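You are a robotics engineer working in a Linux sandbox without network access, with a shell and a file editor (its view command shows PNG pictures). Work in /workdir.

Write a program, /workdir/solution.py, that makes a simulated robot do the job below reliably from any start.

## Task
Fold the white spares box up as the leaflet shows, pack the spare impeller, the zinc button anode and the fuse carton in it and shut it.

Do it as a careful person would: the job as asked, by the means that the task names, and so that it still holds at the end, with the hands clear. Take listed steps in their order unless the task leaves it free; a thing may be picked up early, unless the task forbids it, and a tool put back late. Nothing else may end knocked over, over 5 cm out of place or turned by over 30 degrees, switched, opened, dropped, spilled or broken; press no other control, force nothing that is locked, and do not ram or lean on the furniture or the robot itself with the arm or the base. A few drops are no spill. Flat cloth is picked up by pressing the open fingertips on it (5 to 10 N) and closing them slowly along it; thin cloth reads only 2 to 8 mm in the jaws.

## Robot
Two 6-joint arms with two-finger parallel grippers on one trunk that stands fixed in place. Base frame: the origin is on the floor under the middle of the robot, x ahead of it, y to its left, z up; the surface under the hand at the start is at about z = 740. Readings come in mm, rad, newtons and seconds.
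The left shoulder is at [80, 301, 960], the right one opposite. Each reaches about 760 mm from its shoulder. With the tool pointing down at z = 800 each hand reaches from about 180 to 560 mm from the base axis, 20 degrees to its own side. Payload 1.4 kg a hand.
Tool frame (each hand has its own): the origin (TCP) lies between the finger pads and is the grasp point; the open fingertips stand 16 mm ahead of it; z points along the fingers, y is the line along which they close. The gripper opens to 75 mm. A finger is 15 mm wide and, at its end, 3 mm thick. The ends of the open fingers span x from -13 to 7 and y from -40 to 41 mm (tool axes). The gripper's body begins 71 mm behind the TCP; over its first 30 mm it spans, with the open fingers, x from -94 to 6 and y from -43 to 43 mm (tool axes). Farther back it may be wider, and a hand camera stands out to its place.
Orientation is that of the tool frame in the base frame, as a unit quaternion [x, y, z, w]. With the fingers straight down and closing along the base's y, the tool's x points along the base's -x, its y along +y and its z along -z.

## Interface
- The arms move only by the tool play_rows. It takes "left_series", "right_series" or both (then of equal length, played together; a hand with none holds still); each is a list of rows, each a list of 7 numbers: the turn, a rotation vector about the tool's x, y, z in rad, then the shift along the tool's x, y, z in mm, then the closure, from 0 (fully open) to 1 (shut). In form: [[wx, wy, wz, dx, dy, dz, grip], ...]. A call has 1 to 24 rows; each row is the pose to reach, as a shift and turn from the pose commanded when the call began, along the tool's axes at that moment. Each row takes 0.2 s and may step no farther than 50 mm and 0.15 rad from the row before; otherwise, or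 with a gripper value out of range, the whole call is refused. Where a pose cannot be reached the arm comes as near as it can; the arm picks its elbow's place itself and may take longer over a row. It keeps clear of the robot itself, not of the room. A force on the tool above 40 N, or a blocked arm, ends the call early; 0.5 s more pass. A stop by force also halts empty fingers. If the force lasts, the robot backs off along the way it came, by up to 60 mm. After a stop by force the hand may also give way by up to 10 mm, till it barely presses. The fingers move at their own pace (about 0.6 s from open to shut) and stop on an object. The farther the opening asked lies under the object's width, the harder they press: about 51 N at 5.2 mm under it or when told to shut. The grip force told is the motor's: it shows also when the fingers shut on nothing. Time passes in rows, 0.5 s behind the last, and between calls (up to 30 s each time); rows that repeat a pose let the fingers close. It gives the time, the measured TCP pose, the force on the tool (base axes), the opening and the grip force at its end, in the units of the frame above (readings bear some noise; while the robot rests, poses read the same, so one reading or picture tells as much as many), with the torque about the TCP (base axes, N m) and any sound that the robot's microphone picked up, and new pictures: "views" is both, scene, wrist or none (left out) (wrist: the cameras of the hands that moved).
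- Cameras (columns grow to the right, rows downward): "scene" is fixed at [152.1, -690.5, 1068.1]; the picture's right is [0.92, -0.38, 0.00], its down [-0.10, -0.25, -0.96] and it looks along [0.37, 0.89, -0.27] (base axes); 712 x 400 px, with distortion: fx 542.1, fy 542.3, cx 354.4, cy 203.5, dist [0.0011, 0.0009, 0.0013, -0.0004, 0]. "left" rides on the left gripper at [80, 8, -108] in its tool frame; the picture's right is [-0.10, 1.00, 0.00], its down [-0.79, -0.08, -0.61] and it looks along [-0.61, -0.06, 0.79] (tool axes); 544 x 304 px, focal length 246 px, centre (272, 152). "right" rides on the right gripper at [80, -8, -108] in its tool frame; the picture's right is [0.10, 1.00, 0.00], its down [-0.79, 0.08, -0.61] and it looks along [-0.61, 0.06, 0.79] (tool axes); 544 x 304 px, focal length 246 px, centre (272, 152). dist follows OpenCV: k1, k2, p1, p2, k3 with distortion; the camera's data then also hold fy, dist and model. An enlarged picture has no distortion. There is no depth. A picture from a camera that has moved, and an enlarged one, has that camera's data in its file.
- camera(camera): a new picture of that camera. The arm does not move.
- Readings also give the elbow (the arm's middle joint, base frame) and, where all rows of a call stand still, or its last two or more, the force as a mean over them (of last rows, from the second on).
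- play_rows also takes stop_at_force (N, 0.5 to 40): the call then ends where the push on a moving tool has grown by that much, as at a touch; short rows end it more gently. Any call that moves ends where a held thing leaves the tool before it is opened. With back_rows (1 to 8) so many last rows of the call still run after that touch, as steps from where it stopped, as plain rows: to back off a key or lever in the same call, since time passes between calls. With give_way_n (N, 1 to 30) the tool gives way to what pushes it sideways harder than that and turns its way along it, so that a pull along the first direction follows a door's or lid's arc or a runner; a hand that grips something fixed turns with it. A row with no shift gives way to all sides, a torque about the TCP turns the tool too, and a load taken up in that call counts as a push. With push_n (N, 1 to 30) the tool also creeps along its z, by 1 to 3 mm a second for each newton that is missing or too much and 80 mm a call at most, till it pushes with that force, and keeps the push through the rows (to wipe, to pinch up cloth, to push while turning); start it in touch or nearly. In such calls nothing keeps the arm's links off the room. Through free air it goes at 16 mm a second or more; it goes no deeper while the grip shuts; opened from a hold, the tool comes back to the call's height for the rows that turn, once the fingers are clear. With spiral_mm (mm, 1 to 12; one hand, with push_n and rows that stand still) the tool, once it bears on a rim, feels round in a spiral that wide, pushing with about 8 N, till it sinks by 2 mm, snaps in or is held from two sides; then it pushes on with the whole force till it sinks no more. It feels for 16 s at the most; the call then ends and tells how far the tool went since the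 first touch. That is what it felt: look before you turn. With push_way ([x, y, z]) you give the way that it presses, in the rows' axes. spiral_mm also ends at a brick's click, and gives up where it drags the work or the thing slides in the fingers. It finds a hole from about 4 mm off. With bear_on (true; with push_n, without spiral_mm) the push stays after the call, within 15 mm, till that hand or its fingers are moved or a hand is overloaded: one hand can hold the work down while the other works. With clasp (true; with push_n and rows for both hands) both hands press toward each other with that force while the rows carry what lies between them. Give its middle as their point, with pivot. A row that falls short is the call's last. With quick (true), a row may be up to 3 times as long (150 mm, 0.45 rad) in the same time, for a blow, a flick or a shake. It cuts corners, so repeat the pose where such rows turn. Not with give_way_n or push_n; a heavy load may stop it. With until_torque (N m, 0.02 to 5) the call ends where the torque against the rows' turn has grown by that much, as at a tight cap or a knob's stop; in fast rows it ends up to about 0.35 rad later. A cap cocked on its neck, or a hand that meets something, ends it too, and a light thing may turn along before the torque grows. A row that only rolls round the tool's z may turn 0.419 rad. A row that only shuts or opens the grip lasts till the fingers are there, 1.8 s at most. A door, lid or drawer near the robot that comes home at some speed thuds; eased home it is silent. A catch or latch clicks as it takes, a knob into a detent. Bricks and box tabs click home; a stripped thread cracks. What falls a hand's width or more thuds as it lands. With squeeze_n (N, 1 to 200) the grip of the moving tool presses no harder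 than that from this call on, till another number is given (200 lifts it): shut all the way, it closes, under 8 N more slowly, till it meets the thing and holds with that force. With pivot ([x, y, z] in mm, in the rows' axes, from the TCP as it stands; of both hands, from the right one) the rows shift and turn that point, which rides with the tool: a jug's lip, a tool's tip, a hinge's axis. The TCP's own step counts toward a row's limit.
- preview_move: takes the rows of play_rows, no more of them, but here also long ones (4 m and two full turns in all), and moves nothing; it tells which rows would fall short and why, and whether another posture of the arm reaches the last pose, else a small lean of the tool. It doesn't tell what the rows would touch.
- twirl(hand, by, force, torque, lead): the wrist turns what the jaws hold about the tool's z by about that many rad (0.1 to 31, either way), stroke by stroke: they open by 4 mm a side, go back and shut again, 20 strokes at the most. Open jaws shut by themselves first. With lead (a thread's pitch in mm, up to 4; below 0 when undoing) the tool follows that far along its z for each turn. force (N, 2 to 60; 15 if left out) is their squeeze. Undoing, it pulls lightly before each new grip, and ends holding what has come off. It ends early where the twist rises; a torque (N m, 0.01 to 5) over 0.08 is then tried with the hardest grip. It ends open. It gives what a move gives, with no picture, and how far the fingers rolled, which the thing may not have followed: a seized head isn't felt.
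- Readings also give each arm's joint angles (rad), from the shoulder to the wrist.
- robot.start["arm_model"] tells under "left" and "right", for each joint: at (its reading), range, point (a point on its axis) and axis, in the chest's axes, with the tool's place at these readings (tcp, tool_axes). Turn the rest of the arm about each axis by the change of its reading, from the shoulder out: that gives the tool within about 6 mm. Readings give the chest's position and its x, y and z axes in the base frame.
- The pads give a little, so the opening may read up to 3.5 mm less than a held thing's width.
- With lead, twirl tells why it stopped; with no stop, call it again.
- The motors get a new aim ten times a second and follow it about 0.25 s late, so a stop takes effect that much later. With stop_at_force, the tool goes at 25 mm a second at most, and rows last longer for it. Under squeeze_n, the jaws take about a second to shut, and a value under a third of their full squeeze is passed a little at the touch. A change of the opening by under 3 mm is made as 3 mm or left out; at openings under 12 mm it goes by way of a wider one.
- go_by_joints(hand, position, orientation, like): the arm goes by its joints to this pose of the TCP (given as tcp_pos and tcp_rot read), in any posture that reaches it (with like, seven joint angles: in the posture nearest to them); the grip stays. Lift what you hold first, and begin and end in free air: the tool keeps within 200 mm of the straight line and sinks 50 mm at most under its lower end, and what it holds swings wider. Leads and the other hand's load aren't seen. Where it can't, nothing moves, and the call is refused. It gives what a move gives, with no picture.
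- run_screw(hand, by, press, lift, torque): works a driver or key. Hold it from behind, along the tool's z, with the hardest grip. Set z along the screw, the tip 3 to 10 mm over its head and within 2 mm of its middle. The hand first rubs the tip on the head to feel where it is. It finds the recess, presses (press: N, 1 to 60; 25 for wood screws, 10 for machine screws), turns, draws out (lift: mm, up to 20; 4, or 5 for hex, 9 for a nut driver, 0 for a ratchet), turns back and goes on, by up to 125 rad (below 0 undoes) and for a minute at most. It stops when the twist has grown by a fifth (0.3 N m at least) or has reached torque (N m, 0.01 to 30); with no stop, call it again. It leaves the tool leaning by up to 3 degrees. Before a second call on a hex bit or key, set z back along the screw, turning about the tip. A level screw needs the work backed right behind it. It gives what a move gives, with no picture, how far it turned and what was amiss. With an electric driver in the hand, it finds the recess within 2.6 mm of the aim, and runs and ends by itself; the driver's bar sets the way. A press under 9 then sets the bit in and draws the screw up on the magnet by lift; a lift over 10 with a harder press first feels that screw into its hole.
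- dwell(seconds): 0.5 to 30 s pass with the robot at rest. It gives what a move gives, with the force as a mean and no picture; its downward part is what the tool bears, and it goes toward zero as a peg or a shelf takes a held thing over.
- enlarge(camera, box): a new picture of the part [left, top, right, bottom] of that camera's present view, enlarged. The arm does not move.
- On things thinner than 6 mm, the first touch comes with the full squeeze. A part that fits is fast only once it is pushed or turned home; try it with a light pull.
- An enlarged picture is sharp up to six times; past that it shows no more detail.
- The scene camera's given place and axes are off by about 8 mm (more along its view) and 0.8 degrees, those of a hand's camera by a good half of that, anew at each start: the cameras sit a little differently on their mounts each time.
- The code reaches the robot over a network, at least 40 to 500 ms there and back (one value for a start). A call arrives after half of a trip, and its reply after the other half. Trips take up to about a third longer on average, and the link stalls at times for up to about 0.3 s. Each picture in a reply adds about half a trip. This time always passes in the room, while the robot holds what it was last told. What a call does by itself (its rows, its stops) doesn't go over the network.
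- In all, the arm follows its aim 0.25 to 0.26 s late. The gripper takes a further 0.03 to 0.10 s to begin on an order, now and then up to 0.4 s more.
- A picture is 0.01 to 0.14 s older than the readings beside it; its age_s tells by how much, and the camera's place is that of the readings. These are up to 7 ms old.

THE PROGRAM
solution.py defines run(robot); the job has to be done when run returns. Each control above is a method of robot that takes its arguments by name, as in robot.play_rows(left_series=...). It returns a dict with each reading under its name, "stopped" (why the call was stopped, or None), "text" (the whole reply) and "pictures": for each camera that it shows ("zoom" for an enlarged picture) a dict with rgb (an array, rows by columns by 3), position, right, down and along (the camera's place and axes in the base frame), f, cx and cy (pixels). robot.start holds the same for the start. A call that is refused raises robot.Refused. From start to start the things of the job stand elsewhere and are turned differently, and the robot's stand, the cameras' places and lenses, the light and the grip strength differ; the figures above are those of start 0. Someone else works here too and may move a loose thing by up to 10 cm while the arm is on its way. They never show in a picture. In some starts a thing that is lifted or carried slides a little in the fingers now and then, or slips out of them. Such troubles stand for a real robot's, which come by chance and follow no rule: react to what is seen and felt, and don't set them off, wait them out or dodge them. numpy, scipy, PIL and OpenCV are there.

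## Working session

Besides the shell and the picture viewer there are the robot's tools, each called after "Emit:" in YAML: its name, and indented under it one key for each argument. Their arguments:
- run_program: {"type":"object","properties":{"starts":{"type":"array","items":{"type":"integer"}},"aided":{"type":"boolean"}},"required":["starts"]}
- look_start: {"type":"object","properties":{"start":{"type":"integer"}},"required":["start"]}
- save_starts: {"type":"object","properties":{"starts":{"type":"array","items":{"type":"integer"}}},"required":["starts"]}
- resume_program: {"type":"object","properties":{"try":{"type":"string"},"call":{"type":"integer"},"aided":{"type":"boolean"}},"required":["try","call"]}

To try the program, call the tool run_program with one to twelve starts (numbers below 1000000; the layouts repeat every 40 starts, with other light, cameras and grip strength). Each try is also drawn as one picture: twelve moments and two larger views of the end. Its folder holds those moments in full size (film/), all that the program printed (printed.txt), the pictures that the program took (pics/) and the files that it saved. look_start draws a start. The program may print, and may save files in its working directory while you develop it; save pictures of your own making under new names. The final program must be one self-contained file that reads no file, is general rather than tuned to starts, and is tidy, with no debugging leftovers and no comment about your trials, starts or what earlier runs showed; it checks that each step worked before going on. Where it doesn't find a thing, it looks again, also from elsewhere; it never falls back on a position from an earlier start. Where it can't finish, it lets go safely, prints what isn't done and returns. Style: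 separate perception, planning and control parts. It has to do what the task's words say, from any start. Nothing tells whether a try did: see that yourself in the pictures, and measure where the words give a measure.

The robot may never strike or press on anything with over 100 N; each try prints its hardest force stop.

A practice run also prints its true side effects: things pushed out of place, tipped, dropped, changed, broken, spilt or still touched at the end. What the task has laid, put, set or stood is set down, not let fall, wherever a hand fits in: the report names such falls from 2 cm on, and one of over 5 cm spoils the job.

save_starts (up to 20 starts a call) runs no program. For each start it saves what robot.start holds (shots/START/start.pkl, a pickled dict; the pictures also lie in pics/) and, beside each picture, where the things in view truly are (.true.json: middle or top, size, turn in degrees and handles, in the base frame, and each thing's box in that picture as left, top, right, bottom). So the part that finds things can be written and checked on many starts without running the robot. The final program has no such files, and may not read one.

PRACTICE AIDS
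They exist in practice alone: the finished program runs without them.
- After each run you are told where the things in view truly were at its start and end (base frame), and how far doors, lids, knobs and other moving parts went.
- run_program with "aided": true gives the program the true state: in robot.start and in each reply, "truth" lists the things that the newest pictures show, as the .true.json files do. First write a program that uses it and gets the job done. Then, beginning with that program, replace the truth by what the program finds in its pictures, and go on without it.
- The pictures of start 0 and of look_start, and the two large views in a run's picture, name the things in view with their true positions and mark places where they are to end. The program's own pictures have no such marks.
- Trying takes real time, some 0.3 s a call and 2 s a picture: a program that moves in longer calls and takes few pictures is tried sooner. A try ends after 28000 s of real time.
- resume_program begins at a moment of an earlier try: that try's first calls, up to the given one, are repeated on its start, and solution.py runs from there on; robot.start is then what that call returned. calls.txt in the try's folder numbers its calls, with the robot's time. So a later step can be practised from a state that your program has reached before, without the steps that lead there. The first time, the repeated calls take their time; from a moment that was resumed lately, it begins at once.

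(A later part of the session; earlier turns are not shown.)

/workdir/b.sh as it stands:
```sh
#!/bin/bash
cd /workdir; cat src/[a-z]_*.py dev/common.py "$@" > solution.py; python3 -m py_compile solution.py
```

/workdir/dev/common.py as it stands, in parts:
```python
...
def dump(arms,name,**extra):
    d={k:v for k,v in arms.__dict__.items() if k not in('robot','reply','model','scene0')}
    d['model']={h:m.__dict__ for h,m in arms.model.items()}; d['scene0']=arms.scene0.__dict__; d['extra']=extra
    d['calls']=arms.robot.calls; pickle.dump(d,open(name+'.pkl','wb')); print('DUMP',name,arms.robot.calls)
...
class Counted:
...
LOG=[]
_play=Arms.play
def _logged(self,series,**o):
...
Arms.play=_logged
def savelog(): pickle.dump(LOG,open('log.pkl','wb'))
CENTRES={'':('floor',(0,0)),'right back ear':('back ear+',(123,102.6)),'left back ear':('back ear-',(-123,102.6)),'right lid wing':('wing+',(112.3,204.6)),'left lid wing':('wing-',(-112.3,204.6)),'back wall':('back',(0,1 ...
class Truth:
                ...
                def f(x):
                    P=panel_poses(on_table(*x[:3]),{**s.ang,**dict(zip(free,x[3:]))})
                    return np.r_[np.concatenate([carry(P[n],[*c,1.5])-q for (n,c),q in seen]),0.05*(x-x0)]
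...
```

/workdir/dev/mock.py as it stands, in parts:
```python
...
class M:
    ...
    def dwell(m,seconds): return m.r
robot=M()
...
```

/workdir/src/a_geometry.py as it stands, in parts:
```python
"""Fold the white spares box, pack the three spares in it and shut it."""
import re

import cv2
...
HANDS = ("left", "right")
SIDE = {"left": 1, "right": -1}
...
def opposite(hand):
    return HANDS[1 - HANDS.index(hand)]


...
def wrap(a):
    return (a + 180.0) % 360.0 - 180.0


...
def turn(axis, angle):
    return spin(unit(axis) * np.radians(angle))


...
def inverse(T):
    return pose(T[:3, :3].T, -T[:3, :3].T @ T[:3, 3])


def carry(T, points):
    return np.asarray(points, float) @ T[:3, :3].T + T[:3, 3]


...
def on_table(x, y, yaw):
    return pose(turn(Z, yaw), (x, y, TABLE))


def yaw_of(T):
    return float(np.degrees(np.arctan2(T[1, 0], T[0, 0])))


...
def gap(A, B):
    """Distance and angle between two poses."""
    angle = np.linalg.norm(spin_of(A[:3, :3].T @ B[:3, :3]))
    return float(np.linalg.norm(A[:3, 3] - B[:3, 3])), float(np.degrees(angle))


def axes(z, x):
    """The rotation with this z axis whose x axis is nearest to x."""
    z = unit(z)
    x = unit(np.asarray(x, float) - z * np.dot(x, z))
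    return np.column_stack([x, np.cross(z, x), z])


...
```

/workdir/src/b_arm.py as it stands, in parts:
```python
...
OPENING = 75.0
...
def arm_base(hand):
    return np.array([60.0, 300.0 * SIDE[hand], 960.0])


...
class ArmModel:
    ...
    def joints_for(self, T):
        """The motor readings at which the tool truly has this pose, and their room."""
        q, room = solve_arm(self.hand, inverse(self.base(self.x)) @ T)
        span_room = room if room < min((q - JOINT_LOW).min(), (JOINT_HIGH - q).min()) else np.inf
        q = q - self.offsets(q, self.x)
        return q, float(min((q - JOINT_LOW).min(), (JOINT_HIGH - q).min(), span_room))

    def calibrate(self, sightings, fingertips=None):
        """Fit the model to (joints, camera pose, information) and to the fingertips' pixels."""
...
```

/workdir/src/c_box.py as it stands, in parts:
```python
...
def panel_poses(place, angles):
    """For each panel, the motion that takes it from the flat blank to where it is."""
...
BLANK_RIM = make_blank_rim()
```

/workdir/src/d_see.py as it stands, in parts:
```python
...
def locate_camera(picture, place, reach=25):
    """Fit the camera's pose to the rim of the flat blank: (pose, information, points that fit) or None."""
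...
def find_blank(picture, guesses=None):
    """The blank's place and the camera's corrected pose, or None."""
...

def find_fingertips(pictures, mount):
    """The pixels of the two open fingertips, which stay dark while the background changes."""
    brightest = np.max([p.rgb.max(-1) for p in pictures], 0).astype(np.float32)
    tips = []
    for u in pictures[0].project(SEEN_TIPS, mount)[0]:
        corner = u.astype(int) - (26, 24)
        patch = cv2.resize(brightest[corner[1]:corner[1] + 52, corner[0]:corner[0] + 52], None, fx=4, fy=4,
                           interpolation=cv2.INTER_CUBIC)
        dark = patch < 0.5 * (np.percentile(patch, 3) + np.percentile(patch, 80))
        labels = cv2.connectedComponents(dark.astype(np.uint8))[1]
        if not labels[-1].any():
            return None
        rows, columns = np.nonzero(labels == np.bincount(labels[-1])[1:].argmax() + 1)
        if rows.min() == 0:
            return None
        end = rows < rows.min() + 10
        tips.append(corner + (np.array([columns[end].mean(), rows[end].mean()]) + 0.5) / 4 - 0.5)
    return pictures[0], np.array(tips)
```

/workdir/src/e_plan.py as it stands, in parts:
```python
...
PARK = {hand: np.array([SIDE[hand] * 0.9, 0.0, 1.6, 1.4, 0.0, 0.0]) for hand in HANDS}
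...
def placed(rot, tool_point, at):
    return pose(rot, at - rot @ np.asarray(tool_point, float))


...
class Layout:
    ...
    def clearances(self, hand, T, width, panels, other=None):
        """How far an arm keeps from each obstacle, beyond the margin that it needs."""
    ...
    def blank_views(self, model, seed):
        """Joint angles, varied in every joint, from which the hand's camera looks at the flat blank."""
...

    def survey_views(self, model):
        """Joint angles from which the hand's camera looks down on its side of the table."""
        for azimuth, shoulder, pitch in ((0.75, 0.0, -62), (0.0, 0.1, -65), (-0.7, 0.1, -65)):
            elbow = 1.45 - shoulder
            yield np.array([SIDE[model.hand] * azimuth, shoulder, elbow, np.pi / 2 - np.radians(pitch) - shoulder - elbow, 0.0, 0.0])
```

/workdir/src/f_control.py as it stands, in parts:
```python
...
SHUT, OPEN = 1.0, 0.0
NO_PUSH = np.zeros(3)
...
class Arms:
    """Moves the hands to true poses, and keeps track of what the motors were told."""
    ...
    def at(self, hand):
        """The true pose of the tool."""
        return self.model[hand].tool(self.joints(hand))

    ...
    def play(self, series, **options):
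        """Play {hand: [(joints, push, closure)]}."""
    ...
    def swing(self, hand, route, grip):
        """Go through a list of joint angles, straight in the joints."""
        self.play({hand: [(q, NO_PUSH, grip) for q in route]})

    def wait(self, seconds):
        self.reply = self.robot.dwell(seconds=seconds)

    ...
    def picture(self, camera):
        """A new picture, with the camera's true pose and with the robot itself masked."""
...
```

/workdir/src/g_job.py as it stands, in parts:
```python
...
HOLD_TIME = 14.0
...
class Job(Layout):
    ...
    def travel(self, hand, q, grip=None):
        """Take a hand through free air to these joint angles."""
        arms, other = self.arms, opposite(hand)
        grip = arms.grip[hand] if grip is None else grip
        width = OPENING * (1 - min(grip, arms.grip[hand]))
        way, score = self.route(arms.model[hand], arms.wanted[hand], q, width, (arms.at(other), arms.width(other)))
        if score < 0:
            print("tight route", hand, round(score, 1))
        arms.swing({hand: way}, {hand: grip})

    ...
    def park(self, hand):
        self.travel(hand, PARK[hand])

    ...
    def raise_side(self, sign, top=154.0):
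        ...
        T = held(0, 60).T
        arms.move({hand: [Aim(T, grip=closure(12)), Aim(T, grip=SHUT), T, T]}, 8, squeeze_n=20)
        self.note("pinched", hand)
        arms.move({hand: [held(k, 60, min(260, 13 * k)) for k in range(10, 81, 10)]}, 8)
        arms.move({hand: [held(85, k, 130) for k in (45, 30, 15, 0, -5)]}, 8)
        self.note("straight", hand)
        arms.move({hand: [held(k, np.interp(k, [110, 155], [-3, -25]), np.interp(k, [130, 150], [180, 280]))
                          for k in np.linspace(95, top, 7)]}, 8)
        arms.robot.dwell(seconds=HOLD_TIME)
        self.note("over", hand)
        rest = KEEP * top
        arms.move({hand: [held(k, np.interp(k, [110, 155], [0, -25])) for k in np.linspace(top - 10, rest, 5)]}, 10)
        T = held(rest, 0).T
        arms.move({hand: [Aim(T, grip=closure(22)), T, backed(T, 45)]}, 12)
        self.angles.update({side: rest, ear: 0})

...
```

```bash
cd /workdir && python3 - <<'EOF'
p='src/e_plan.py'; s=open(p).read()
s=s[:s.index('    def survey_views')]+'''    def viewpoint(self, model, target, distance, other, turned=0.0):
        """Joint angles from which the hand's camera looks steeply down on the target, or None."""
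        home = np.degrees(np.arctan2(*(arm_base(model.hand) - target)[1::-1]))
        panels = panel_poses(self.place, self.angles)
        options = itertools.product((-25, -10, 5, 20), (0, 30, -30, 60, -60), (0, 15, -15))
        for pitch, azimuth, lean in sorted(options, key=lambda o: o[0] + 0.4 * abs(o[1]) + abs(o[2])):
            rot = turn(Z, home + turned + azimuth) @ turn(Y, pitch) @ turn(X, lean) @ axes(-Z, X)
            T = placed(rot, carry(model.mount, distance * Z), target)
            q, room = model.joints_for(T)
            if room > 0.05 and min(self.clearances(model.hand, T, OPENING, panels, other).values()) > 8:
                return q
        return None
'''
open(p,'w').write(s)
p='src/a_geometry.py'; s=open(p).read()
s=s.replace('import re\n','import itertools\nimport re\n',1); open(p,'w').write(s)
p='src/d_see.py'; s=open(p).read()
s=s.replace('''def find_fingertips(''','''def sight_blank(picture, place, reach):
    """The camera's pose in the blank's frame, and the information on it; or None."""
    fit = locate_camera(picture, place, reach)
    if fit is None and reach > 20:
        found = find_blank(picture)
        if found and abs(wrap(yaw_of(found[0]) - yaw_of(place))) < 20:
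            nearer = copy.copy(picture)
            place, nearer.pose = found
            fit = locate_camera(nearer, place, 8)
    return fit and (inverse(place) @ fit[0], fit[1])


def find_fingertips(''')
open(p,'w').write(s)
p='src/a_geometry.py'; s=open(p).read()
s=s.replace('import itertools\n','import copy\nimport itertools\n',1); open(p,'w').write(s)
p='src/g_job.py'; s=open(p).read()
s=s.replace("arms.swing({hand: way}, {hand: grip})","arms.swing(hand, way, grip)").replace("arms.robot.dwell(seconds=HOLD_TIME)","arms.wait(HOLD_TIME)")
open(p,'w').write(s)
p='dev/common.py'; s=open(p).read()
a=s.index('_play=Arms.play'); b=s.index('def savelog')
s=s[:a]+'''_send=Arms.send
def _logged(self,orders,o):
    before=dict(self.wanted); _send(self,orders,o); LOG.append(dict(reply={k:v for k,v in self.reply.items() if k not in('pictures','truth')},before=before,moved=list(orders),told=dict(self.told),wanted=dict(self.wanted),lead=dict(self.lead),trim=dict(self.trim),push=dict(self.push),call=self.robot.calls))
    if self.reply['stopped']: print('!!',self.robot.calls,self.reply['stopped'][:100])
Arms.send=_logged
'''+s[b:]
open(p,'w').write(s)
EOF
cat > dev/e15.py <<'EOF'
def run(robot):
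    a=Arms(Counted(robot)); a.play({h:[(PARK[h],NO_PUSH,OPEN)] for h in HANDS})
    p=a.picture('scene'); B,cam=find_blank(p); a.scene_fix=cam@inverse(p.pose); raw=p.pose; p.pose=cam
    tb=[t for t in a.robot.truth if t['name']=='white spares box'][0]
    print(B[:3,3],round(yaw_of(B),1),tb['centre'],tb['yaw'])
    j=Job(a,B); j.leaflet=on_table(max(480,carry(B,BLANK_RIM[0])[:,0].max()-30),B[1,3],0)
    D=dict(B=B,scene=p.__dict__,raw=raw,truth=a.robot.truth,S={},pics={},survey=[])
    for h in HANDS:
        S=[];pics=[];m=a.model[h]
        for q in itertools.islice(j.blank_views(m,0),10):
            j.travel(h,q); p=a.picture(h); pics.append(p); f=sight_blank(p,B,40 if len(S)<2 else 14)
            if f: S.append((p.joints,B@f[0],f[1])); m.calibrate(S); print(np.array(gap(B@f[0],p.pose)),end='')
            else: print('--',end='')
        tips=find_fingertips(pics,m.mount); print(h,round(m.calibrate(S,tips),2),tips is not None)
        D['S'][h]=S; D['pics'][h]=[p.__dict__ for p in pics]
        o=opposite(h)
        for t in((350,450*SIDE[h],740),(580,380*SIDE[h],740),(560,60*SIDE[h],740),(300,120*SIDE[h],740)):
            q=j.viewpoint(m,np.array(t,float),340,(a.at(o),75))
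            if q is None: print('no view',t); continue
            j.travel(h,q); p=a.picture(h); D['survey'].append((h,p.__dict__)); D['truth']=D['truth']+a.robot.truth
        j.park(h)
    D['x']={h:a.model[h].__dict__ for h in HANDS}
    pickle.dump(D,open('data.pkl','wb')); savelog()
EOF
./b.sh dev/e15.py && time python3 dev/mock.py 24 | cut -c1-200
```

```text
[505.2 238.7 740. ] 158.8 [506.0, 249.0, 741.0] 159.0
--------------------left 0.08 True
--------------------right 0.13 True
real	0m12.991s
user	0m13.076s
sys	0m0.122s
```

Emit:
run_program:
  starts: [0,7,14,21,23,24,28,29,8,16]
  aided: true

```text
start 0: the program crashed; ended at 4 s after 2 calls; force stops 0; side effects: none; picture: runs/047_start0/film.png
truly, at the start (base frame, mm): white spares box middle [339.0, 159.0, 741.0], turned -164.0 degrees; spare impeller middle [280.0, 553.0, 751.0], turned 15.0 degrees; white spares box inside top [339.0, 157.0, 743.0], turned -164.0 degrees; zinc button anode middle [557.0, 515.0, 750.0], turned -74.0 degrees; fuse carton middle [620.0, -159.0, 750.0], turned 25.0 degrees; white spares box right back ear middle [249.0, 26.0, 741.0], turned to 0.0 degrees (shut 90.0, open 0.0); white spares box right lid wing middle [287.0, -69.0, 741.0], turned to 0.0 degrees (shut 90.0, open 0.0); white spares box back wall middle [367.0, 60.0, 741.0], turned to -0.0 degrees (shut 90.0, open 0.0); white spares box right side middle [220.0, 125.0, 741.0], turned to 0.0 degrees (shut 90.0, open 0.0); white spares box lid middle [394.0, -35.0, 741.0], turned to 0.0 degrees (shut 90.0, open 0.0); white spares box inner wall middle [294.0, 315.0, 741.0], turned to -0.0 degrees (shut 90.0, open 0.0); white spares box wall top middle [302.0, 287.0, 741.0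], turned to -0.0 degrees (shut 90.0, open 0.0); white spares box front wall middle [310.0, 258.0, 741.0], turned to -0.0 degrees (shut 90.0, open 0.0); white spares box lid flap middle [420.0, -124.0, 741.0], turned to 0.0 degrees (shut 90.0, open 0.0); white spares box right front ear middle [192.0, 223.0, 741.0], turned to -0.0 degrees (shut 90.0, open 0.0); white spares box left front ear middle [429.0, 291.0, 741.0], turned to -0.0 degrees (shut 90.0, open 0.0)
truly, at the end (base frame, mm): white spares box middle [339.0, 159.0, 741.0], turned -164.0 degrees; spare impeller middle [280.0, 553.0, 751.0], turned 15.0 degrees; white spares box inside top [339.0, 157.0, 743.0], turned -164.0 degrees; zinc button anode middle [557.0, 515.0, 750.0], turned -74.0 degrees; fuse carton middle [620.0, -159.0, 750.0], turned 25.0 degrees; white spares box inner wall middle [294.0, 315.0, 741.0], turned to -0.0 degrees (shut 90.0, open 0.0); white spares box wall top middle [302.0, 287.0, 741.0], turned to -0.0 degrees (shut 90.0, open 0.0); white spares box front wall middle [310.0, 258.0, 741.0], turned to -0.0 degrees (shut 90.0, open 0.0); white spares box right front ear middle [192.0, 223.0, 741.0], turned to -0.0 degrees (shut 90.0, open 0.0); white spares box left front ear middle [429.0, 291.0, 741.0], turned to -0.0 degrees (shut 90.0, open 0.0)
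truly, parts that move: white spares box right back ear turns from 90 (shut) to 0 (open) degrees: 0 at the start, 0 to 0 on the way, 0 at the end; white spares box right lid wing turns from 90 (shut) to 0 (open) degrees: 0 at the start, 0 to 0 on the way, 0 at the end; white spares box back wall turns from 90 (shut) to 0 (open) degrees: -0 at the start, -0 to -0 on the way, -0 at the end; white spares box right side turns from 90 (shut) to 0 (open) degrees: 0 at the start, 0 to 0 on the way, 0 at the end; white spares box lid turns from 90 (shut) to 0 (open) degrees: 0 at the start, 0 to 0 on the way, 0 at the end; white spares box inner wall turns from 90 (shut) to 0 (open) degrees: -0 at the start, -0 to -0 on the way, -0 at the end; white spares box wall top turns from 90 (shut) to 0 (open) degrees: -0 at the start, -0 to -0 on the way, -0 at the end; white spares box front wall turns from 90 (shut) to 0 (open) degrees: -0 at the start, -0 to -0 on the way, -0 at the end
Traceback (most recent call last):
  File "solution.py", line 1379, in run
    p=a.picture('scene'); B,cam=find_blank(p); a.scene_fix=cam@inverse(p.pose); raw=p.pose; p.pose=cam
  File "solution.py", line 939, in picture
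    picture.hide(robot_hulls({h: (self.at(h), self.width(h)) for h in HANDS}, camera))
                                  ~~~~~~~^^^
  File "solution.py", line 817, in at
    return self.model[hand].tool(self.joints(hand))
                                 ~~~~~~~~~~~^^^^^^
  File "solution.py", line 810, in joints
    return joints_read(hand, self.reply)
  File "solution.py", line 140, in joints_read
    q, s = reply[hand + "_joint angles"], SIDE[hand]
           ~~~~~^^^^^^^^^^^^^^^^^^^^^^^^
KeyError: 'left_joint angles'

start 7: the program crashed; ended at 4 s after 2 calls; force stops 0; side effects: none; picture: runs/047_start7/film.png
truly, at the start (base frame, mm): white spares box middle [331.0, 147.0, 741.0], turned 172.0 degrees; spare impeller middle [236.0, 454.0, 751.0], turned -159.0 degrees; white spares box inside top [330.0, 145.0, 743.0], turned 172.0 degrees; zinc button anode middle [420.0, 381.0, 750.0], turned -71.0 degrees; fuse carton middle [283.0, -278.0, 750.0], turned -17.0 degrees; white spares box back wall middle [316.0, 44.0, 741.0], turned to -0.0 degrees (shut 90.0, open 0.0); white spares box lid middle [303.0, -53.0, 741.0], turned to 0.0 degrees (shut 90.0, open 0.0); white spares box right lid wing middle [191.0, -40.0, 741.0], turned to 0.0 degrees (shut 90.0, open 0.0); white spares box right back ear middle [195.0, 62.0, 741.0], turned to 0.0 degrees (shut 90.0, open 0.0); white spares box lid flap middle [290.0, -145.0, 741.0], turned to 0.0 degrees (shut 90.0, open 0.0); white spares box right front ear middle [223.0, 265.0, 741.0], turned to -0.0 degrees (shut 90.0, open 0.0); white spares box left lid wing middle [414.0, -71.0, 741.0], turned to 0.0 degrees (shut 90.0, open 0.0); white spares box wall top middle [349.0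, 279.0, 741.0], turned to -0.0 degrees (shut 90.0, open 0.0); white spares box front wall middle [345.0, 249.0, 741.0], turned to -0.0 degrees (shut 90.0, open 0.0); white spares box inner wall middle [353.0, 308.0, 741.0], turned to -0.0 degrees (shut 90.0, open 0.0); white spares box left back ear middle [438.0, 28.0, 741.0], turned to 0.0 degrees (shut 90.0, open 0.0)
truly, at the end (base frame, mm): white spares box middle [331.0, 147.0, 741.0], turned 172.0 degrees; spare impeller middle [236.0, 454.0, 751.0], turned -159.0 degrees; white spares box inside top [330.0, 145.0, 743.0], turned 172.0 degrees; zinc button anode middle [420.0, 381.0, 750.0], turned -71.0 degrees; fuse carton middle [283.0, -278.0, 750.0], turned -17.0 degrees; white spares box inner wall middle [353.0, 308.0, 741.0], turned to -0.0 degrees (shut 90.0, open 0.0); white spares box right front ear middle [223.0, 265.0, 741.0], turned to -0.0 degrees (shut 90.0, open 0.0); white spares box wall top middle [349.0, 279.0, 741.0], turned to -0.0 degrees (shut 90.0, open 0.0); white spares box front wall middle [345.0, 249.0, 741.0], turned to -0.0 degrees (shut 90.0, open 0.0); white spares box right side middle [209.0, 164.0, 741.0], turned to 0.0 degrees (shut 90.0, open 0.0)
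truly, parts that move: white spares box back wall turns from 90 (shut) to 0 (open) degrees: -0 at the start, -0 to -0 on the way, -0 at the end; white spares box lid turns from 90 (shut) to 0 (open) degrees: 0 at the start, 0 to 0 on the way, 0 at the end; white spares box right lid wing turns from 90 (shut) to 0 (open) degrees: 0 at the start, 0 to 0 on the way, 0 at the end; white spares box right back ear turns from 90 (shut) to 0 (open) degrees: 0 at the start, 0 to 0 on the way, 0 at the end; white spares box lid flap turns from 90 (shut) to 0 (open) degrees: 0 at the start, 0 to 0 on the way, 0 at the end; white spares box right front ear turns from 90 (shut) to 0 (open) degrees: -0 at the start, -0 to -0 on the way, -0 at the end; white spares box left lid wing turns from 90 (shut) to 0 (open) degrees: 0 at the start, 0 to 0 on the way, 0 at the end; white spares box wall top turns from 90 (shut) to 0 (open) degrees: -0 at the start, -0 to -0 on the way, -0 at the end
Traceback (most recent call last):
  File "solution.py", line 1379, in run
    p=a.picture('scene'); B,cam=find_blank(p); a.scene_fix=cam@inverse(p.pose); raw=p.pose; p.pose=cam
  File "solution.py", line 939, in picture
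    picture.hide(robot_hulls({h: (self.at(h), self.width(h)) for h in HANDS}, camera))
                                  ~~~~~~~^^^
  File "solution.py", line 817, in at
    return self.model[hand].tool(self.joints(hand))
                                 ~~~~~~~~~~~^^^^^^
  File "solution.py", line 810, in joints
    return joints_read(hand, self.reply)
  File "solution.py", line 140, in joints_read
    q, s = reply[hand + "_joint angles"], SIDE[hand]
           ~~~~~^^^^^^^^^^^^^^^^^^^^^^^^
KeyError: 'left_joint angles'

start 14: the program crashed; ended at 5 s after 2 calls; force stops 0; side effects: none; picture: runs/047_start14/film.png
truly, at the start (base frame, mm): white spares box middle [296.0, 214.0, 741.0], turned 172.0 degrees; spare impeller middle [250.0, 466.0, 751.0], turned -64.0 degrees; white spares box inside top [296.0, 213.0, 743.0], turned 172.0 degrees; zinc button anode middle [430.0, 540.0, 750.0], turned 163.0 degrees; fuse carton middle [349.0, -258.0, 750.0], turned -70.0 degrees; white spares box lid middle [267.0, 15.0, 741.0], turned to 0.0 degrees (shut 90.0, open 0.0); white spares box inner wall middle [320.0, 375.0, 741.0], turned to -0.0 degrees (shut 90.0, open 0.0); white spares box wall top middle [316.0, 346.0, 741.0], turned to -0.0 degrees (shut 90.0, open 0.0); white spares box front wall middle [311.0, 317.0, 741.0], turned to -0.0 degrees (shut 90.0, open 0.0); white spares box back wall middle [281.0, 112.0, 741.0], turned to -0.0 degrees (shut 90.0, open 0.0); white spares box lid flap middle [253.0, -77.0, 741.0], turned to 0.0 degrees (shut 90.0, open 0.0); white spares box right front ear middle [190.0, 334.0, 741.0], turned to -0.0 degrees (shut 90.0, open 0.0); white spares box left lid wing middle [378.0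, -4.0, 741.0], turned to 0.0 degrees (shut 90.0, open 0.0); white spares box right lid wing middle [156.0, 28.0, 741.0], turned to 0.0 degrees (shut 90.0, open 0.0); white spares box left back ear middle [403.0, 95.0, 741.0], turned to 0.0 degrees (shut 90.0, open 0.0); white spares box right back ear middle [160.0, 131.0, 741.0], turned to 0.0 degrees (shut 90.0, open 0.0)
truly, at the end (base frame, mm): white spares box middle [296.0, 214.0, 741.0], turned 172.0 degrees; spare impeller middle [250.0, 466.0, 751.0], turned -64.0 degrees; white spares box inside top [296.0, 213.0, 743.0], turned 172.0 degrees; zinc button anode middle [430.0, 540.0, 750.0], turned 163.0 degrees; fuse carton middle [349.0, -258.0, 750.0], turned -70.0 degrees; white spares box inner wall middle [320.0, 375.0, 741.0], turned to -0.0 degrees (shut 90.0, open 0.0); white spares box right front ear middle [190.0, 334.0, 741.0], turned to -0.0 degrees (shut 90.0, open 0.0); white spares box wall top middle [316.0, 346.0, 741.0], turned to -0.0 degrees (shut 90.0, open 0.0); white spares box front wall middle [311.0, 317.0, 741.0], turned to -0.0 degrees (shut 90.0, open 0.0); white spares box right side middle [175.0, 232.0, 741.0], turned to 0.0 degrees (shut 90.0, open 0.0); white spares box left front ear middle [433.0, 298.0, 741.0], turned to -0.0 degrees (shut 90.0, open 0.0)
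truly, parts that move: white spares box lid turns from 90 (shut) to 0 (open) degrees: 0 at the start, 0 to 0 on the way, 0 at the end; white spares box inner wall turns from 90 (shut) to 0 (open) degrees: -0 at the start, -0 to -0 on the way, -0 at the end; white spares box wall top turns from 90 (shut) to 0 (open) degrees: -0 at the start, -0 to -0 on the way, -0 at the end; white spares box front wall turns from 90 (shut) to 0 (open) degrees: -0 at the start, -0 to -0 on the way, -0 at the end; white spares box back wall turns from 90 (shut) to 0 (open) degrees: -0 at the start, -0 to -0 on the way, -0 at the end; white spares box lid flap turns from 90 (shut) to 0 (open) degrees: 0 at the start, 0 to 0 on the way, 0 at the end; white spares box right front ear turns from 90 (shut) to 0 (open) degrees: -0 at the start, -0 to -0 on the way, -0 at the end; white spares box left lid wing turns from 90 (shut) to 0 (open) degrees: 0 at the start, 0 to 0 on the way, 0 at the end
Traceback (most recent call last):
  File "solution.py", line 1379, in run
    p=a.picture('scene'); B,cam=find_blank(p); a.scene_fix=cam@inverse(p.pose); raw=p.pose; p.pose=cam
  File "solution.py", line 939, in picture
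    picture.hide(robot_hulls({h: (self.at(h), self.width(h)) for h in HANDS}, camera))
                                  ~~~~~~~^^^
  File "solution.py", line 817, in at
    return self.model[hand].tool(self.joints(hand))
                                 ~~~~~~~~~~~^^^^^^
  File "solution.py", line 810, in joints
    return joints_read(hand, self.reply)
  File "solution.py", line 140, in joints_read
    q, s = reply[hand + "_joint angles"], SIDE[hand]
           ~~~~~^^^^^^^^^^^^^^^^^^^^^^^^
KeyError: 'left_joint angles'

start 21: the program crashed; ended at 4 s after 2 calls; force stops 0; side effects: none; picture: runs/047_start21/film.png
truly, at the start (base frame, mm): white spares box middle [504.0, 66.0, 741.0], turned 32.0 degrees; spare impeller middle [639.0, 418.0, 751.0], turned -24.0 degrees; white spares box inside top [503.0, 68.0, 743.0], turned 32.0 degrees; zinc button anode middle [415.0, 491.0, 750.0], turned -110.0 degrees; fuse carton middle [616.0, -345.0, 750.0], turned 159.0 degrees; white spares box lid flap middle [347.0, 315.0, 741.0], turned to 0.0 degrees (shut 90.0, open 0.0); white spares box left lid wing middle [300.0, 179.0, 741.0], turned to 0.0 degrees (shut 90.0, open 0.0); white spares box lid middle [396.0, 236.0, 741.0], turned to -0.0 degrees (shut 90.0, open 0.0); white spares box left side middle [400.0, 0.0, 741.0], turned to 0.0 degrees (shut 90.0, open 0.0); white spares box left back ear middle [345.0, 87.0, 741.0], turned to 0.0 degrees (shut 90.0, open 0.0); white spares box back wall middle [449.0, 154.0, 741.0], turned to -0.0 degrees (shut 90.0, open 0.0); white spares box right lid wing middle [490.0, 299.0, 741.0], turned to 0.0 degrees (shut 90.0, open 0.0); white spares box left front ear middle [455.0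, -86.0, 741.0], turned to -0.0 degrees (shut 90.0, open 0.0); white spares box right back ear middle [553.0, 219.0, 741.0], turned to 0.0 degrees (shut 90.0, open 0.0); white spares box front wall middle [559.0, -21.0, 741.0], turned to -0.0 degrees (shut 90.0, open 0.0); white spares box wall top middle [575.0, -46.0, 741.0], turned to -0.0 degrees (shut 90.0, open 0.0)
truly, at the end (base frame, mm): white spares box middle [504.0, 66.0, 741.0], turned 32.0 degrees; spare impeller middle [639.0, 418.0, 751.0], turned -24.0 degrees; white spares box inside top [503.0, 68.0, 743.0], turned 32.0 degrees; zinc button anode middle [415.0, 491.0, 750.0], turned -110.0 degrees; fuse carton middle [616.0, -345.0, 750.0], turned 159.0 degrees; white spares box lid flap middle [347.0, 315.0, 741.0], turned to 0.0 degrees (shut 90.0, open 0.0); white spares box lid middle [396.0, 236.0, 741.0], turned to -0.0 degrees (shut 90.0, open 0.0); white spares box left lid wing middle [300.0, 179.0, 741.0], turned to 0.0 degrees (shut 90.0, open 0.0); white spares box right lid wing middle [490.0, 299.0, 741.0], turned to 0.0 degrees (shut 90.0, open 0.0)
truly, parts that move: white spares box lid flap turns from 90 (shut) to 0 (open) degrees: 0 at the start, 0 to 0 on the way, 0 at the end; white spares box left lid wing turns from 90 (shut) to 0 (open) degrees: 0 at the start, 0 to 0 on the way, 0 at the end; white spares box lid turns from 90 (shut) to 0 (open) degrees: -0 at the start, -0 to -0 on the way, -0 at the end; white spares box left side turns from 90 (shut) to 0 (open) degrees: 0 at the start, 0 to 0 on the way, 0 at the end; white spares box left back ear turns from 90 (shut) to 0 (open) degrees: 0 at the start, 0 to 0 on the way, 0 at the end; white spares box back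 wall turns from 90 (shut) to 0 (open) degrees: -0 at the start, -0 to -0 on the way, -0 at the end; white spares box right lid wing turns from 90 (shut) to 0 (open) degrees: 0 at the start, 0 to 0 on the way, 0 at the end; white spares box left front ear turns from 90 (shut) to 0 (open) degrees: -0 at the start, -0 to -0 on the way, -0 at the end
Traceback (most recent call last):
  File "solution.py", line 1379, in run
    p=a.picture('scene'); B,cam=find_blank(p); a.scene_fix=cam@inverse(p.pose); raw=p.pose; p.pose=cam
  File "solution.py", line 939, in picture
    picture.hide(robot_hulls({h: (self.at(h), self.width(h)) for h in HANDS}, camera))
                                  ~~~~~~~^^^
  File "solution.py", line 817, in at
    return self.model[hand].tool(self.joints(hand))
                                 ~~~~~~~~~~~^^^^^^
  File "solution.py", line 810, in joints
    return joints_read(hand, self.reply)
  File "solution.py", line 140, in joints_read
    q, s = reply[hand + "_joint angles"], SIDE[hand]
           ~~~~~^^^^^^^^^^^^^^^^^^^^^^^^
KeyError: 'left_joint angles'

start 23: the program crashed; ended at 3 s after 2 calls; force stops 0; side effects: none; picture: runs/047_start23/film.png
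truly, at the start (base frame, mm): white spares box middle [527.0, 37.0, 741.0], turned 157.0 degrees; spare impeller middle [525.0, 357.0, 751.0], turned -77.0 degrees; white spares box inside top [527.0, 36.0, 743.0], turned 157.0 degrees; zinc button anode middle [721.0, 238.0, 750.0], turned -2.0 degrees; fuse carton middle [510.0, -398.0, 750.0], turned 57.0 degrees; white spares box right lid wing middle [345.0, -108.0, 741.0], turned to 0.0 degrees (shut 90.0, open 0.0); white spares box right back ear middle [374.0, -10.0, 741.0], turned to 0.0 degrees (shut 90.0, open 0.0); white spares box lid middle [450.0, -149.0, 741.0], turned to 0.0 degrees (shut 90.0, open 0.0); white spares box lid flap middle [414.0, -235.0, 741.0], turned to 0.0 degrees (shut 90.0, open 0.0); white spares box back wall middle [488.0, -58.0, 741.0], turned to -0.0 degrees (shut 90.0, open 0.0); white spares box right side middle [414.0, 85.0, 741.0], turned to 0.0 degrees (shut 90.0, open 0.0); white spares box left lid wing middle [552.0, -195.0, 741.0], turned to 0.0 degrees (shut 90.0, open 0.0); white spares box left back ear middle [601.0, -105.0, 741.0], turned to 0.0 degrees (shut 90.0, open 0.0); white spares box right front ear middle [453.0, 179.0, 741.0], turned to -0.0 degrees (shut 90.0, open 0.0); white spares box left side middle [641.0, -10.0, 741.0], turned to 0.0 degrees (shut 90.0, open 0.0); white spares box front wall middle [567.0, 132.0, 741.0], turned to -0.0 degrees (shut 90.0, open 0.0)
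truly, at the end (base frame, mm): white spares box middle [527.0, 37.0, 741.0], turned 157.0 degrees; spare impeller middle [525.0, 357.0, 751.0], turned -77.0 degrees; white spares box inside top [527.0, 36.0, 743.0], turned 157.0 degrees; zinc button anode middle [721.0, 238.0, 750.0], turned -2.0 degrees; fuse carton middle [510.0, -398.0, 750.0], turned 57.0 degrees; white spares box lid flap middle [414.0, -235.0, 741.0], turned to 0.0 degrees (shut 90.0, open 0.0)
truly, parts that move: white spares box right lid wing turns from 90 (shut) to 0 (open) degrees: 0 at the start, 0 to 0 on the way, 0 at the end; white spares box right back ear turns from 90 (shut) to 0 (open) degrees: 0 at the start, 0 to 0 on the way, 0 at the end; white spares box lid turns from 90 (shut) to 0 (open) degrees: 0 at the start, 0 to 0 on the way, 0 at the end; white spares box lid flap turns from 90 (shut) to 0 (open) degrees: 0 at the start, 0 to 0 on the way, 0 at the end; white spares box back wall turns from 90 (shut) to 0 (open) degrees: -0 at the start, -0 to -0 on the way, -0 at the end; white spares box right side turns from 90 (shut) to 0 (open) degrees: 0 at the start, 0 to 0 on the way, 0 at the end; white spares box left lid wing turns from 90 (shut) to 0 (open) degrees: 0 at the start, 0 to 0 on the way, 0 at the end; white spares box left back ear turns from 90 (shut) to 0 (open) degrees: 0 at the start, 0 to 0 on the way, 0 at the end
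Traceback (most recent call last):
  File "solution.py", line 1379, in run
    p=a.picture('scene'); B,cam=find_blank(p); a.scene_fix=cam@inverse(p.pose); raw=p.pose; p.pose=cam
  File "solution.py", line 939, in picture
    picture.hide(robot_hulls({h: (self.at(h), self.width(h)) for h in HANDS}, camera))
                                  ~~~~~~~^^^
  File "solution.py", line 817, in at
    return self.model[hand].tool(self.joints(hand))
                                 ~~~~~~~~~~~^^^^^^
  File "solution.py", line 810, in joints
    return joints_read(hand, self.reply)
  File "solution.py", line 140, in joints_read
    q, s = reply[hand + "_joint angles"], SIDE[hand]
           ~~~~~^^^^^^^^^^^^^^^^^^^^^^^^
KeyError: 'left_joint angles'

start 24: the program crashed; ended at 6 s after 2 calls; force stops 0; side effects: none; picture: runs/047_start24/film.png
truly, at the start (base frame, mm): white spares box middle [506.0, 249.0, 741.0], turned 159.0 degrees; spare impeller middle [529.0, 576.0, 751.0], turned 9.0 degrees; white spares box inside top [506.0, 248.0, 743.0], turned 159.0 degrees; zinc button anode middle [667.0, 449.0, 750.0], turned 61.0 degrees; fuse carton middle [597.0, -87.0, 750.0], turned -154.0 degrees; white spares box right lid wing middle [327.0, 99.0, 741.0], turned to 0.0 degrees (shut 90.0, open 0.0); white spares box right side middle [392.0, 294.0, 741.0], turned to 0.0 degrees (shut 90.0, open 0.0); white spares box lid flap middle [399.0, -25.0, 741.0], turned to 0.0 degrees (shut 90.0, open 0.0); white spares box right front ear middle [429.0, 389.0, 741.0], turned to -0.0 degrees (shut 90.0, open 0.0); white spares box lid middle [433.0, 62.0, 741.0], turned to 0.0 degrees (shut 90.0, open 0.0); white spares box right back ear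 middle [354.0, 198.0, 741.0], turned to 0.0 degrees (shut 90.0, open 0.0); white spares box back wall middle [469.0, 153.0, 741.0], turned to -0.0 degrees (shut 90.0, open 0.0); white spares box front wall middle [544.0, 345.0, 741.0], turned to -0.0 degrees (shut 90.0, open 0.0); white spares box wall top middle [555.0, 373.0, 741.0], turned to -0.0 degrees (shut 90.0, open 0.0); white spares box left lid wing middle [536.0, 18.0, 741.0], turned to 0.0 degrees (shut 90.0, open 0.0); white spares box inner wall middle [565.0, 401.0, 741.0], turned to -0.0 degrees (shut 90.0, open 0.0)
truly, at the end (base frame, mm): white spares box middle [506.0, 249.0, 741.0], turned 159.0 degrees; spare impeller middle [529.0, 576.0, 751.0], turned 9.0 degrees; white spares box inside top [506.0, 248.0, 743.0], turned 159.0 degrees; zinc button anode middle [667.0, 449.0, 750.0], turned 61.0 degrees; fuse carton middle [597.0, -87.0, 750.0], turned -154.0 degrees; white spares box right front ear middle [429.0, 389.0, 741.0], turned to -0.0 degrees (shut 90.0, open 0.0); white spares box right side middle [392.0, 294.0, 741.0], turned to 0.0 degrees (shut 90.0, open 0.0); white spares box right back ear middle [354.0, 198.0, 741.0], turned to 0.0 degrees (shut 90.0, open 0.0)
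truly, parts that move: white spares box right lid wing turns from 90 (shut) to 0 (open) degrees: 0 at the start, 0 to 0 on the way, 0 at the end; white spares box right side turns from 90 (shut) to 0 (open) degrees: 0 at the start, 0 to 0 on the way, 0 at the end; white spares box lid flap turns from 90 (shut) to 0 (open) degrees: 0 at the start, 0 to 0 on the way, 0 at the end; white spares box right front ear turns from 90 (shut) to 0 (open) degrees: -0 at the start, -0 to -0 on the way, -0 at the end; white spares box lid turns from 90 (shut) to 0 (open) degrees: 0 at the start, 0 to 0 on the way, 0 at the end; white spares box right back ear turns from 90 (shut) to 0 (open) degrees: 0 at the start, 0 to 0 on the way, 0 at the end; white spares box back wall turns from 90 (shut) to 0 (open) degrees: -0 at the start, -0 to -0 on the way, -0 at the end; white spares box front wall turns from 90 (shut) to 0 (open) degrees: -0 at the start, -0 to -0 on the way, -0 at the end
Traceback (most recent call last):
  File "solution.py", line 1379, in run
    p=a.picture('scene'); B,cam=find_blank(p); a.scene_fix=cam@inverse(p.pose); raw=p.pose; p.pose=cam
  File "solution.py", line 939, in picture
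    picture.hide(robot_hulls({h: (self.at(h), self.width(h)) for h in HANDS}, camera))
                                  ~~~~~~~^^^
  File "solution.py", line 817, in at
    return self.model[hand].tool(self.joints(hand))
                                 ~~~~~~~~~~~^^^^^^
  File "solution.py", line 810, in joints
    return joints_read(hand, self.reply)
  File "solution.py", line 140, in joints_read
    q, s = reply[hand + "_joint angles"], SIDE[hand]
           ~~~~~^^^^^^^^^^^^^^^^^^^^^^^^
KeyError: 'left_joint angles'

start 28: the program crashed; ended at 4 s after 2 calls; force stops 0; side effects: none; picture: runs/047_start28/film.png
truly, at the start (base frame, mm): white spares box middle [290.0, 12.0, 741.0], turned -158.0 degrees; spare impeller middle [341.0, 291.0, 751.0], turned -137.0 degrees; white spares box inside top [291.0, 10.0, 743.0], turned -158.0 degrees; fuse carton middle [307.0, -373.0, 750.0], turned 71.0 degrees; white spares box wall top middle [240.0, 135.0, 741.0], turned to -0.0 degrees (shut 90.0, open 0.0); white spares box front wall middle [251.0, 107.0, 741.0], turned to -0.0 degrees (shut 90.0, open 0.0); white spares box left front ear middle [365.0, 153.0, 741.0], turned to -0.0 degrees (shut 90.0, open 0.0); white spares box inner wall middle [229.0, 162.0, 741.0], turned to -0.0 degrees (shut 90.0, open 0.0); white spares box back wall middle [329.0, -84.0, 741.0], turned to -0.0 degrees (shut 90.0, open 0.0); white spares box lid middle [367.0, -174.0, 741.0], turned to 0.0 degrees (shut 90.0, open 0.0); white spares box right back ear middle [215.0, -130.0, 741.0], turned to 0.0 degrees (shut 90.0, open 0.0); white spares box left side middle [404.0, 59.0, 741.0], turned to 0.0 degrees (shut 90.0, open 0.0); white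 spares box right lid wing middle [264.0, -220.0, 741.0], turned to 0.0 degrees (shut 90.0, open 0.0); white spares box left back ear middle [443.0, -36.0, 741.0], turned to 0.0 degrees (shut 90.0, open 0.0); white spares box left lid wing middle [472.0, -135.0, 741.0], turned to 0.0 degrees (shut 90.0, open 0.0); white spares box right side middle [176.0, -35.0, 741.0], turned to 0.0 degrees (shut 90.0, open 0.0)
truly, at the end (base frame, mm): white spares box middle [290.0, 12.0, 741.0], turned -158.0 degrees; spare impeller middle [341.0, 291.0, 751.0], turned -137.0 degrees; white spares box inside top [291.0, 10.0, 743.0], turned -158.0 degrees; zinc button anode middle [251.0, 301.0, 750.0], turned 129.0 degrees; fuse carton middle [307.0, -373.0, 750.0], turned 71.0 degrees; white spares box right lid wing middle [264.0, -220.0, 741.0], turned to 0.0 degrees (shut 90.0, open 0.0); white spares box lid flap middle [402.0, -261.0, 741.0], turned to 0.0 degrees (shut 90.0, open 0.0); white spares box inner wall middle [229.0, 162.0, 741.0], turned to -0.0 degrees (shut 90.0, open 0.0)
truly, parts that move: white spares box wall top turns from 90 (shut) to 0 (open) degrees: -0 at the start, -0 to -0 on the way, -0 at the end; white spares box front wall turns from 90 (shut) to 0 (open) degrees: -0 at the start, -0 to -0 on the way, -0 at the end; white spares box left front ear turns from 90 (shut) to 0 (open) degrees: -0 at the start, -0 to -0 on the way, -0 at the end; white spares box inner wall turns from 90 (shut) to 0 (open) degrees: -0 at the start, -0 to -0 on the way, -0 at the end; white spares box back wall turns from 90 (shut) to 0 (open) degrees: -0 at the start, -0 to -0 on the way, -0 at the end; white spares box lid turns from 90 (shut) to 0 (open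) degrees: 0 at the start, 0 to 0 on the way, 0 at the end; white spares box right back ear turns from 90 (shut) to 0 (open) degrees: 0 at the start, 0 to 0 on the way, 0 at the end; white spares box left side turns from 90 (shut) to 0 (open) degrees: 0 at the start, 0 to 0 on the way, 0 at the end
Traceback (most recent call last):
  File "solution.py", line 1379, in run
    p=a.picture('scene'); B,cam=find_blank(p); a.scene_fix=cam@inverse(p.pose); raw=p.pose; p.pose=cam
  File "solution.py", line 939, in picture
    picture.hide(robot_hulls({h: (self.at(h), self.width(h)) for h in HANDS}, camera))
                                  ~~~~~~~^^^
  File "solution.py", line 817, in at
    return self.model[hand].tool(self.joints(hand))
                                 ~~~~~~~~~~~^^^^^^
  File "solution.py", line 810, in joints
    return joints_read(hand, self.reply)
  File "solution.py", line 140, in joints_read
    q, s = reply[hand + "_joint angles"], SIDE[hand]
           ~~~~~^^^^^^^^^^^^^^^^^^^^^^^^
KeyError: 'left_joint angles'

start 29: the program crashed; ended at 6 s after 2 calls; force stops 0; side effects: none; picture: runs/047_start29/film.png
truly, at the start (base frame, mm): white spares box middle [294.0, -216.0, 741.0], turned -55.0 degrees; spare impeller middle [310.0, 36.0, 751.0], turned -51.0 degrees; white spares box inside top [295.0, -215.0, 743.0], turned -55.0 degrees; zinc button anode middle [572.0, -13.0, 750.0], turned -95.0 degrees; white spares box left back ear middle [307.0, -56.0, 741.0], turned to 0.0 degrees (shut 90.0, open 0.0); white spares box left side middle [223.0, -115.0, 741.0], turned to 0.0 degrees (shut 90.0, open 0.0); white spares box left lid wing middle [396.0, -6.0, 741.0], turned to 0.0 degrees (shut 90.0, open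 0.0); white spares box right front ear middle [281.0, -375.0, 741.0], turned to -0.0 degrees (shut 90.0, open 0.0); white spares box wall top middle [185.0, -293.0, 741.0], turned to -0.0 degrees (shut 90.0, open 0.0); white spares box front wall middle [210.0, -275.0, 741.0], turned to -0.0 degrees (shut 90.0, open 0.0); white spares box inner wall middle [161.0, -309.0, 741.0], turned to -0.0 degrees (shut 90.0, open 0.0); white spares box back wall middle [378.0, -156.0, 741.0], turned to -0.0 degrees (shut 90.0, open 0.0); white spares box right side middle [365.0, -316.0, 741.0], turned to 0.0 degrees (shut 90.0, open 0.0); white spares box left front ear middle [139.0, -174.0, 741.0], turned to -0.0 degrees (shut 90.0, open 0.0); white spares box lid middle [459.0, -100.0, 741.0], turned to 0.0 degrees (shut 90.0, open 0.0); white spares box right back ear middle [449.0, -257.0, 741.0], turned to 0.0 degrees (shut 90.0, open 0.0)
truly, at the end (base frame, mm): white spares box middle [294.0, -216.0, 741.0], turned -55.0 degrees; spare impeller middle [310.0, 36.0, 751.0], turned -51.0 degrees; white spares box inside top [295.0, -215.0, 743.0], turned -55.0 degrees; zinc button anode middle [572.0, -13.0, 750.0], turned -95.0 degrees; white spares box right front ear middle [281.0, -375.0, 741.0], turned to -0.0 degrees (shut 90.0, open 0.0); white spares box inner wall middle [161.0, -309.0, 741.0], turned to -0.0 degrees (shut 90.0, open 0.0); white spares box wall top middle [185.0, -293.0, 741.0], turned to -0.0 degrees (shut 90.0, open 0.0); white spares box front wall middle [210.0, -275.0, 741.0], turned to -0.0 degrees (shut 90.0, open 0.0); white spares box right side middle [365.0, -316.0, 741.0], turned to 0.0 degrees (shut 90.0, open 0.0); white spares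 box right back ear middle [449.0, -257.0, 741.0], turned to 0.0 degrees (shut 90.0, open 0.0); white spares box left front ear middle [139.0, -174.0, 741.0], turned to -0.0 degrees (shut 90.0, open 0.0)
truly, parts that move: white spares box left back ear turns from 90 (shut) to 0 (open) degrees: 0 at the start, 0 to 0 on the way, 0 at the end; white spares box left side turns from 90 (shut) to 0 (open) degrees: 0 at the start, 0 to 0 on the way, 0 at the end; white spares box left lid wing turns from 90 (shut) to 0 (open) degrees: 0 at the start, 0 to 0 on the way, 0 at the end; white spares box right front ear turns from 90 (shut) to 0 (open) degrees: -0 at the start, -0 to -0 on the way, -0 at the end; white spares box wall top turns from 90 (shut) to 0 (open) degrees: -0 at the start, -0 to -0 on the way, -0 at the end; white spares box front wall turns from 90 (shut) to 0 (open) degrees: -0 at the start, -0 to -0 on the way, -0 at the end; white spares box inner wall turns from 90 (shut) to 0 (open) degrees: -0 at the start, -0 to -0 on the way, -0 at the end; white spares box back wall turns from 90 (shut) to 0 (open) degrees: -0 at the start, -0 to -0 on the way, -0 at the end
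Traceback (most recent call last):
  File "solution.py", line 1379, in run
    p=a.picture('scene'); B,cam=find_blank(p); a.scene_fix=cam@inverse(p.pose); raw=p.pose; p.pose=cam
  File "solution.py", line 939, in picture
    picture.hide(robot_hulls({h: (self.at(h), self.width(h)) for h in HANDS}, camera))
                                  ~~~~~~~^^^
  File "solution.py", line 817, in at
    return self.model[hand].tool(self.joints(hand))
                                 ~~~~~~~~~~~^^^^^^
  File "solution.py", line 810, in joints
    return joints_read(hand, self.reply)
  File "solution.py", line 140, in joints_read
    q, s = reply[hand + "_joint angles"], SIDE[hand]
           ~~~~~^^^^^^^^^^^^^^^^^^^^^^^^
KeyError: 'left_joint angles'

start 8: the program crashed; ended at 3 s after 2 calls; force stops 0; side effects: none; picture: runs/047_start8/film.png
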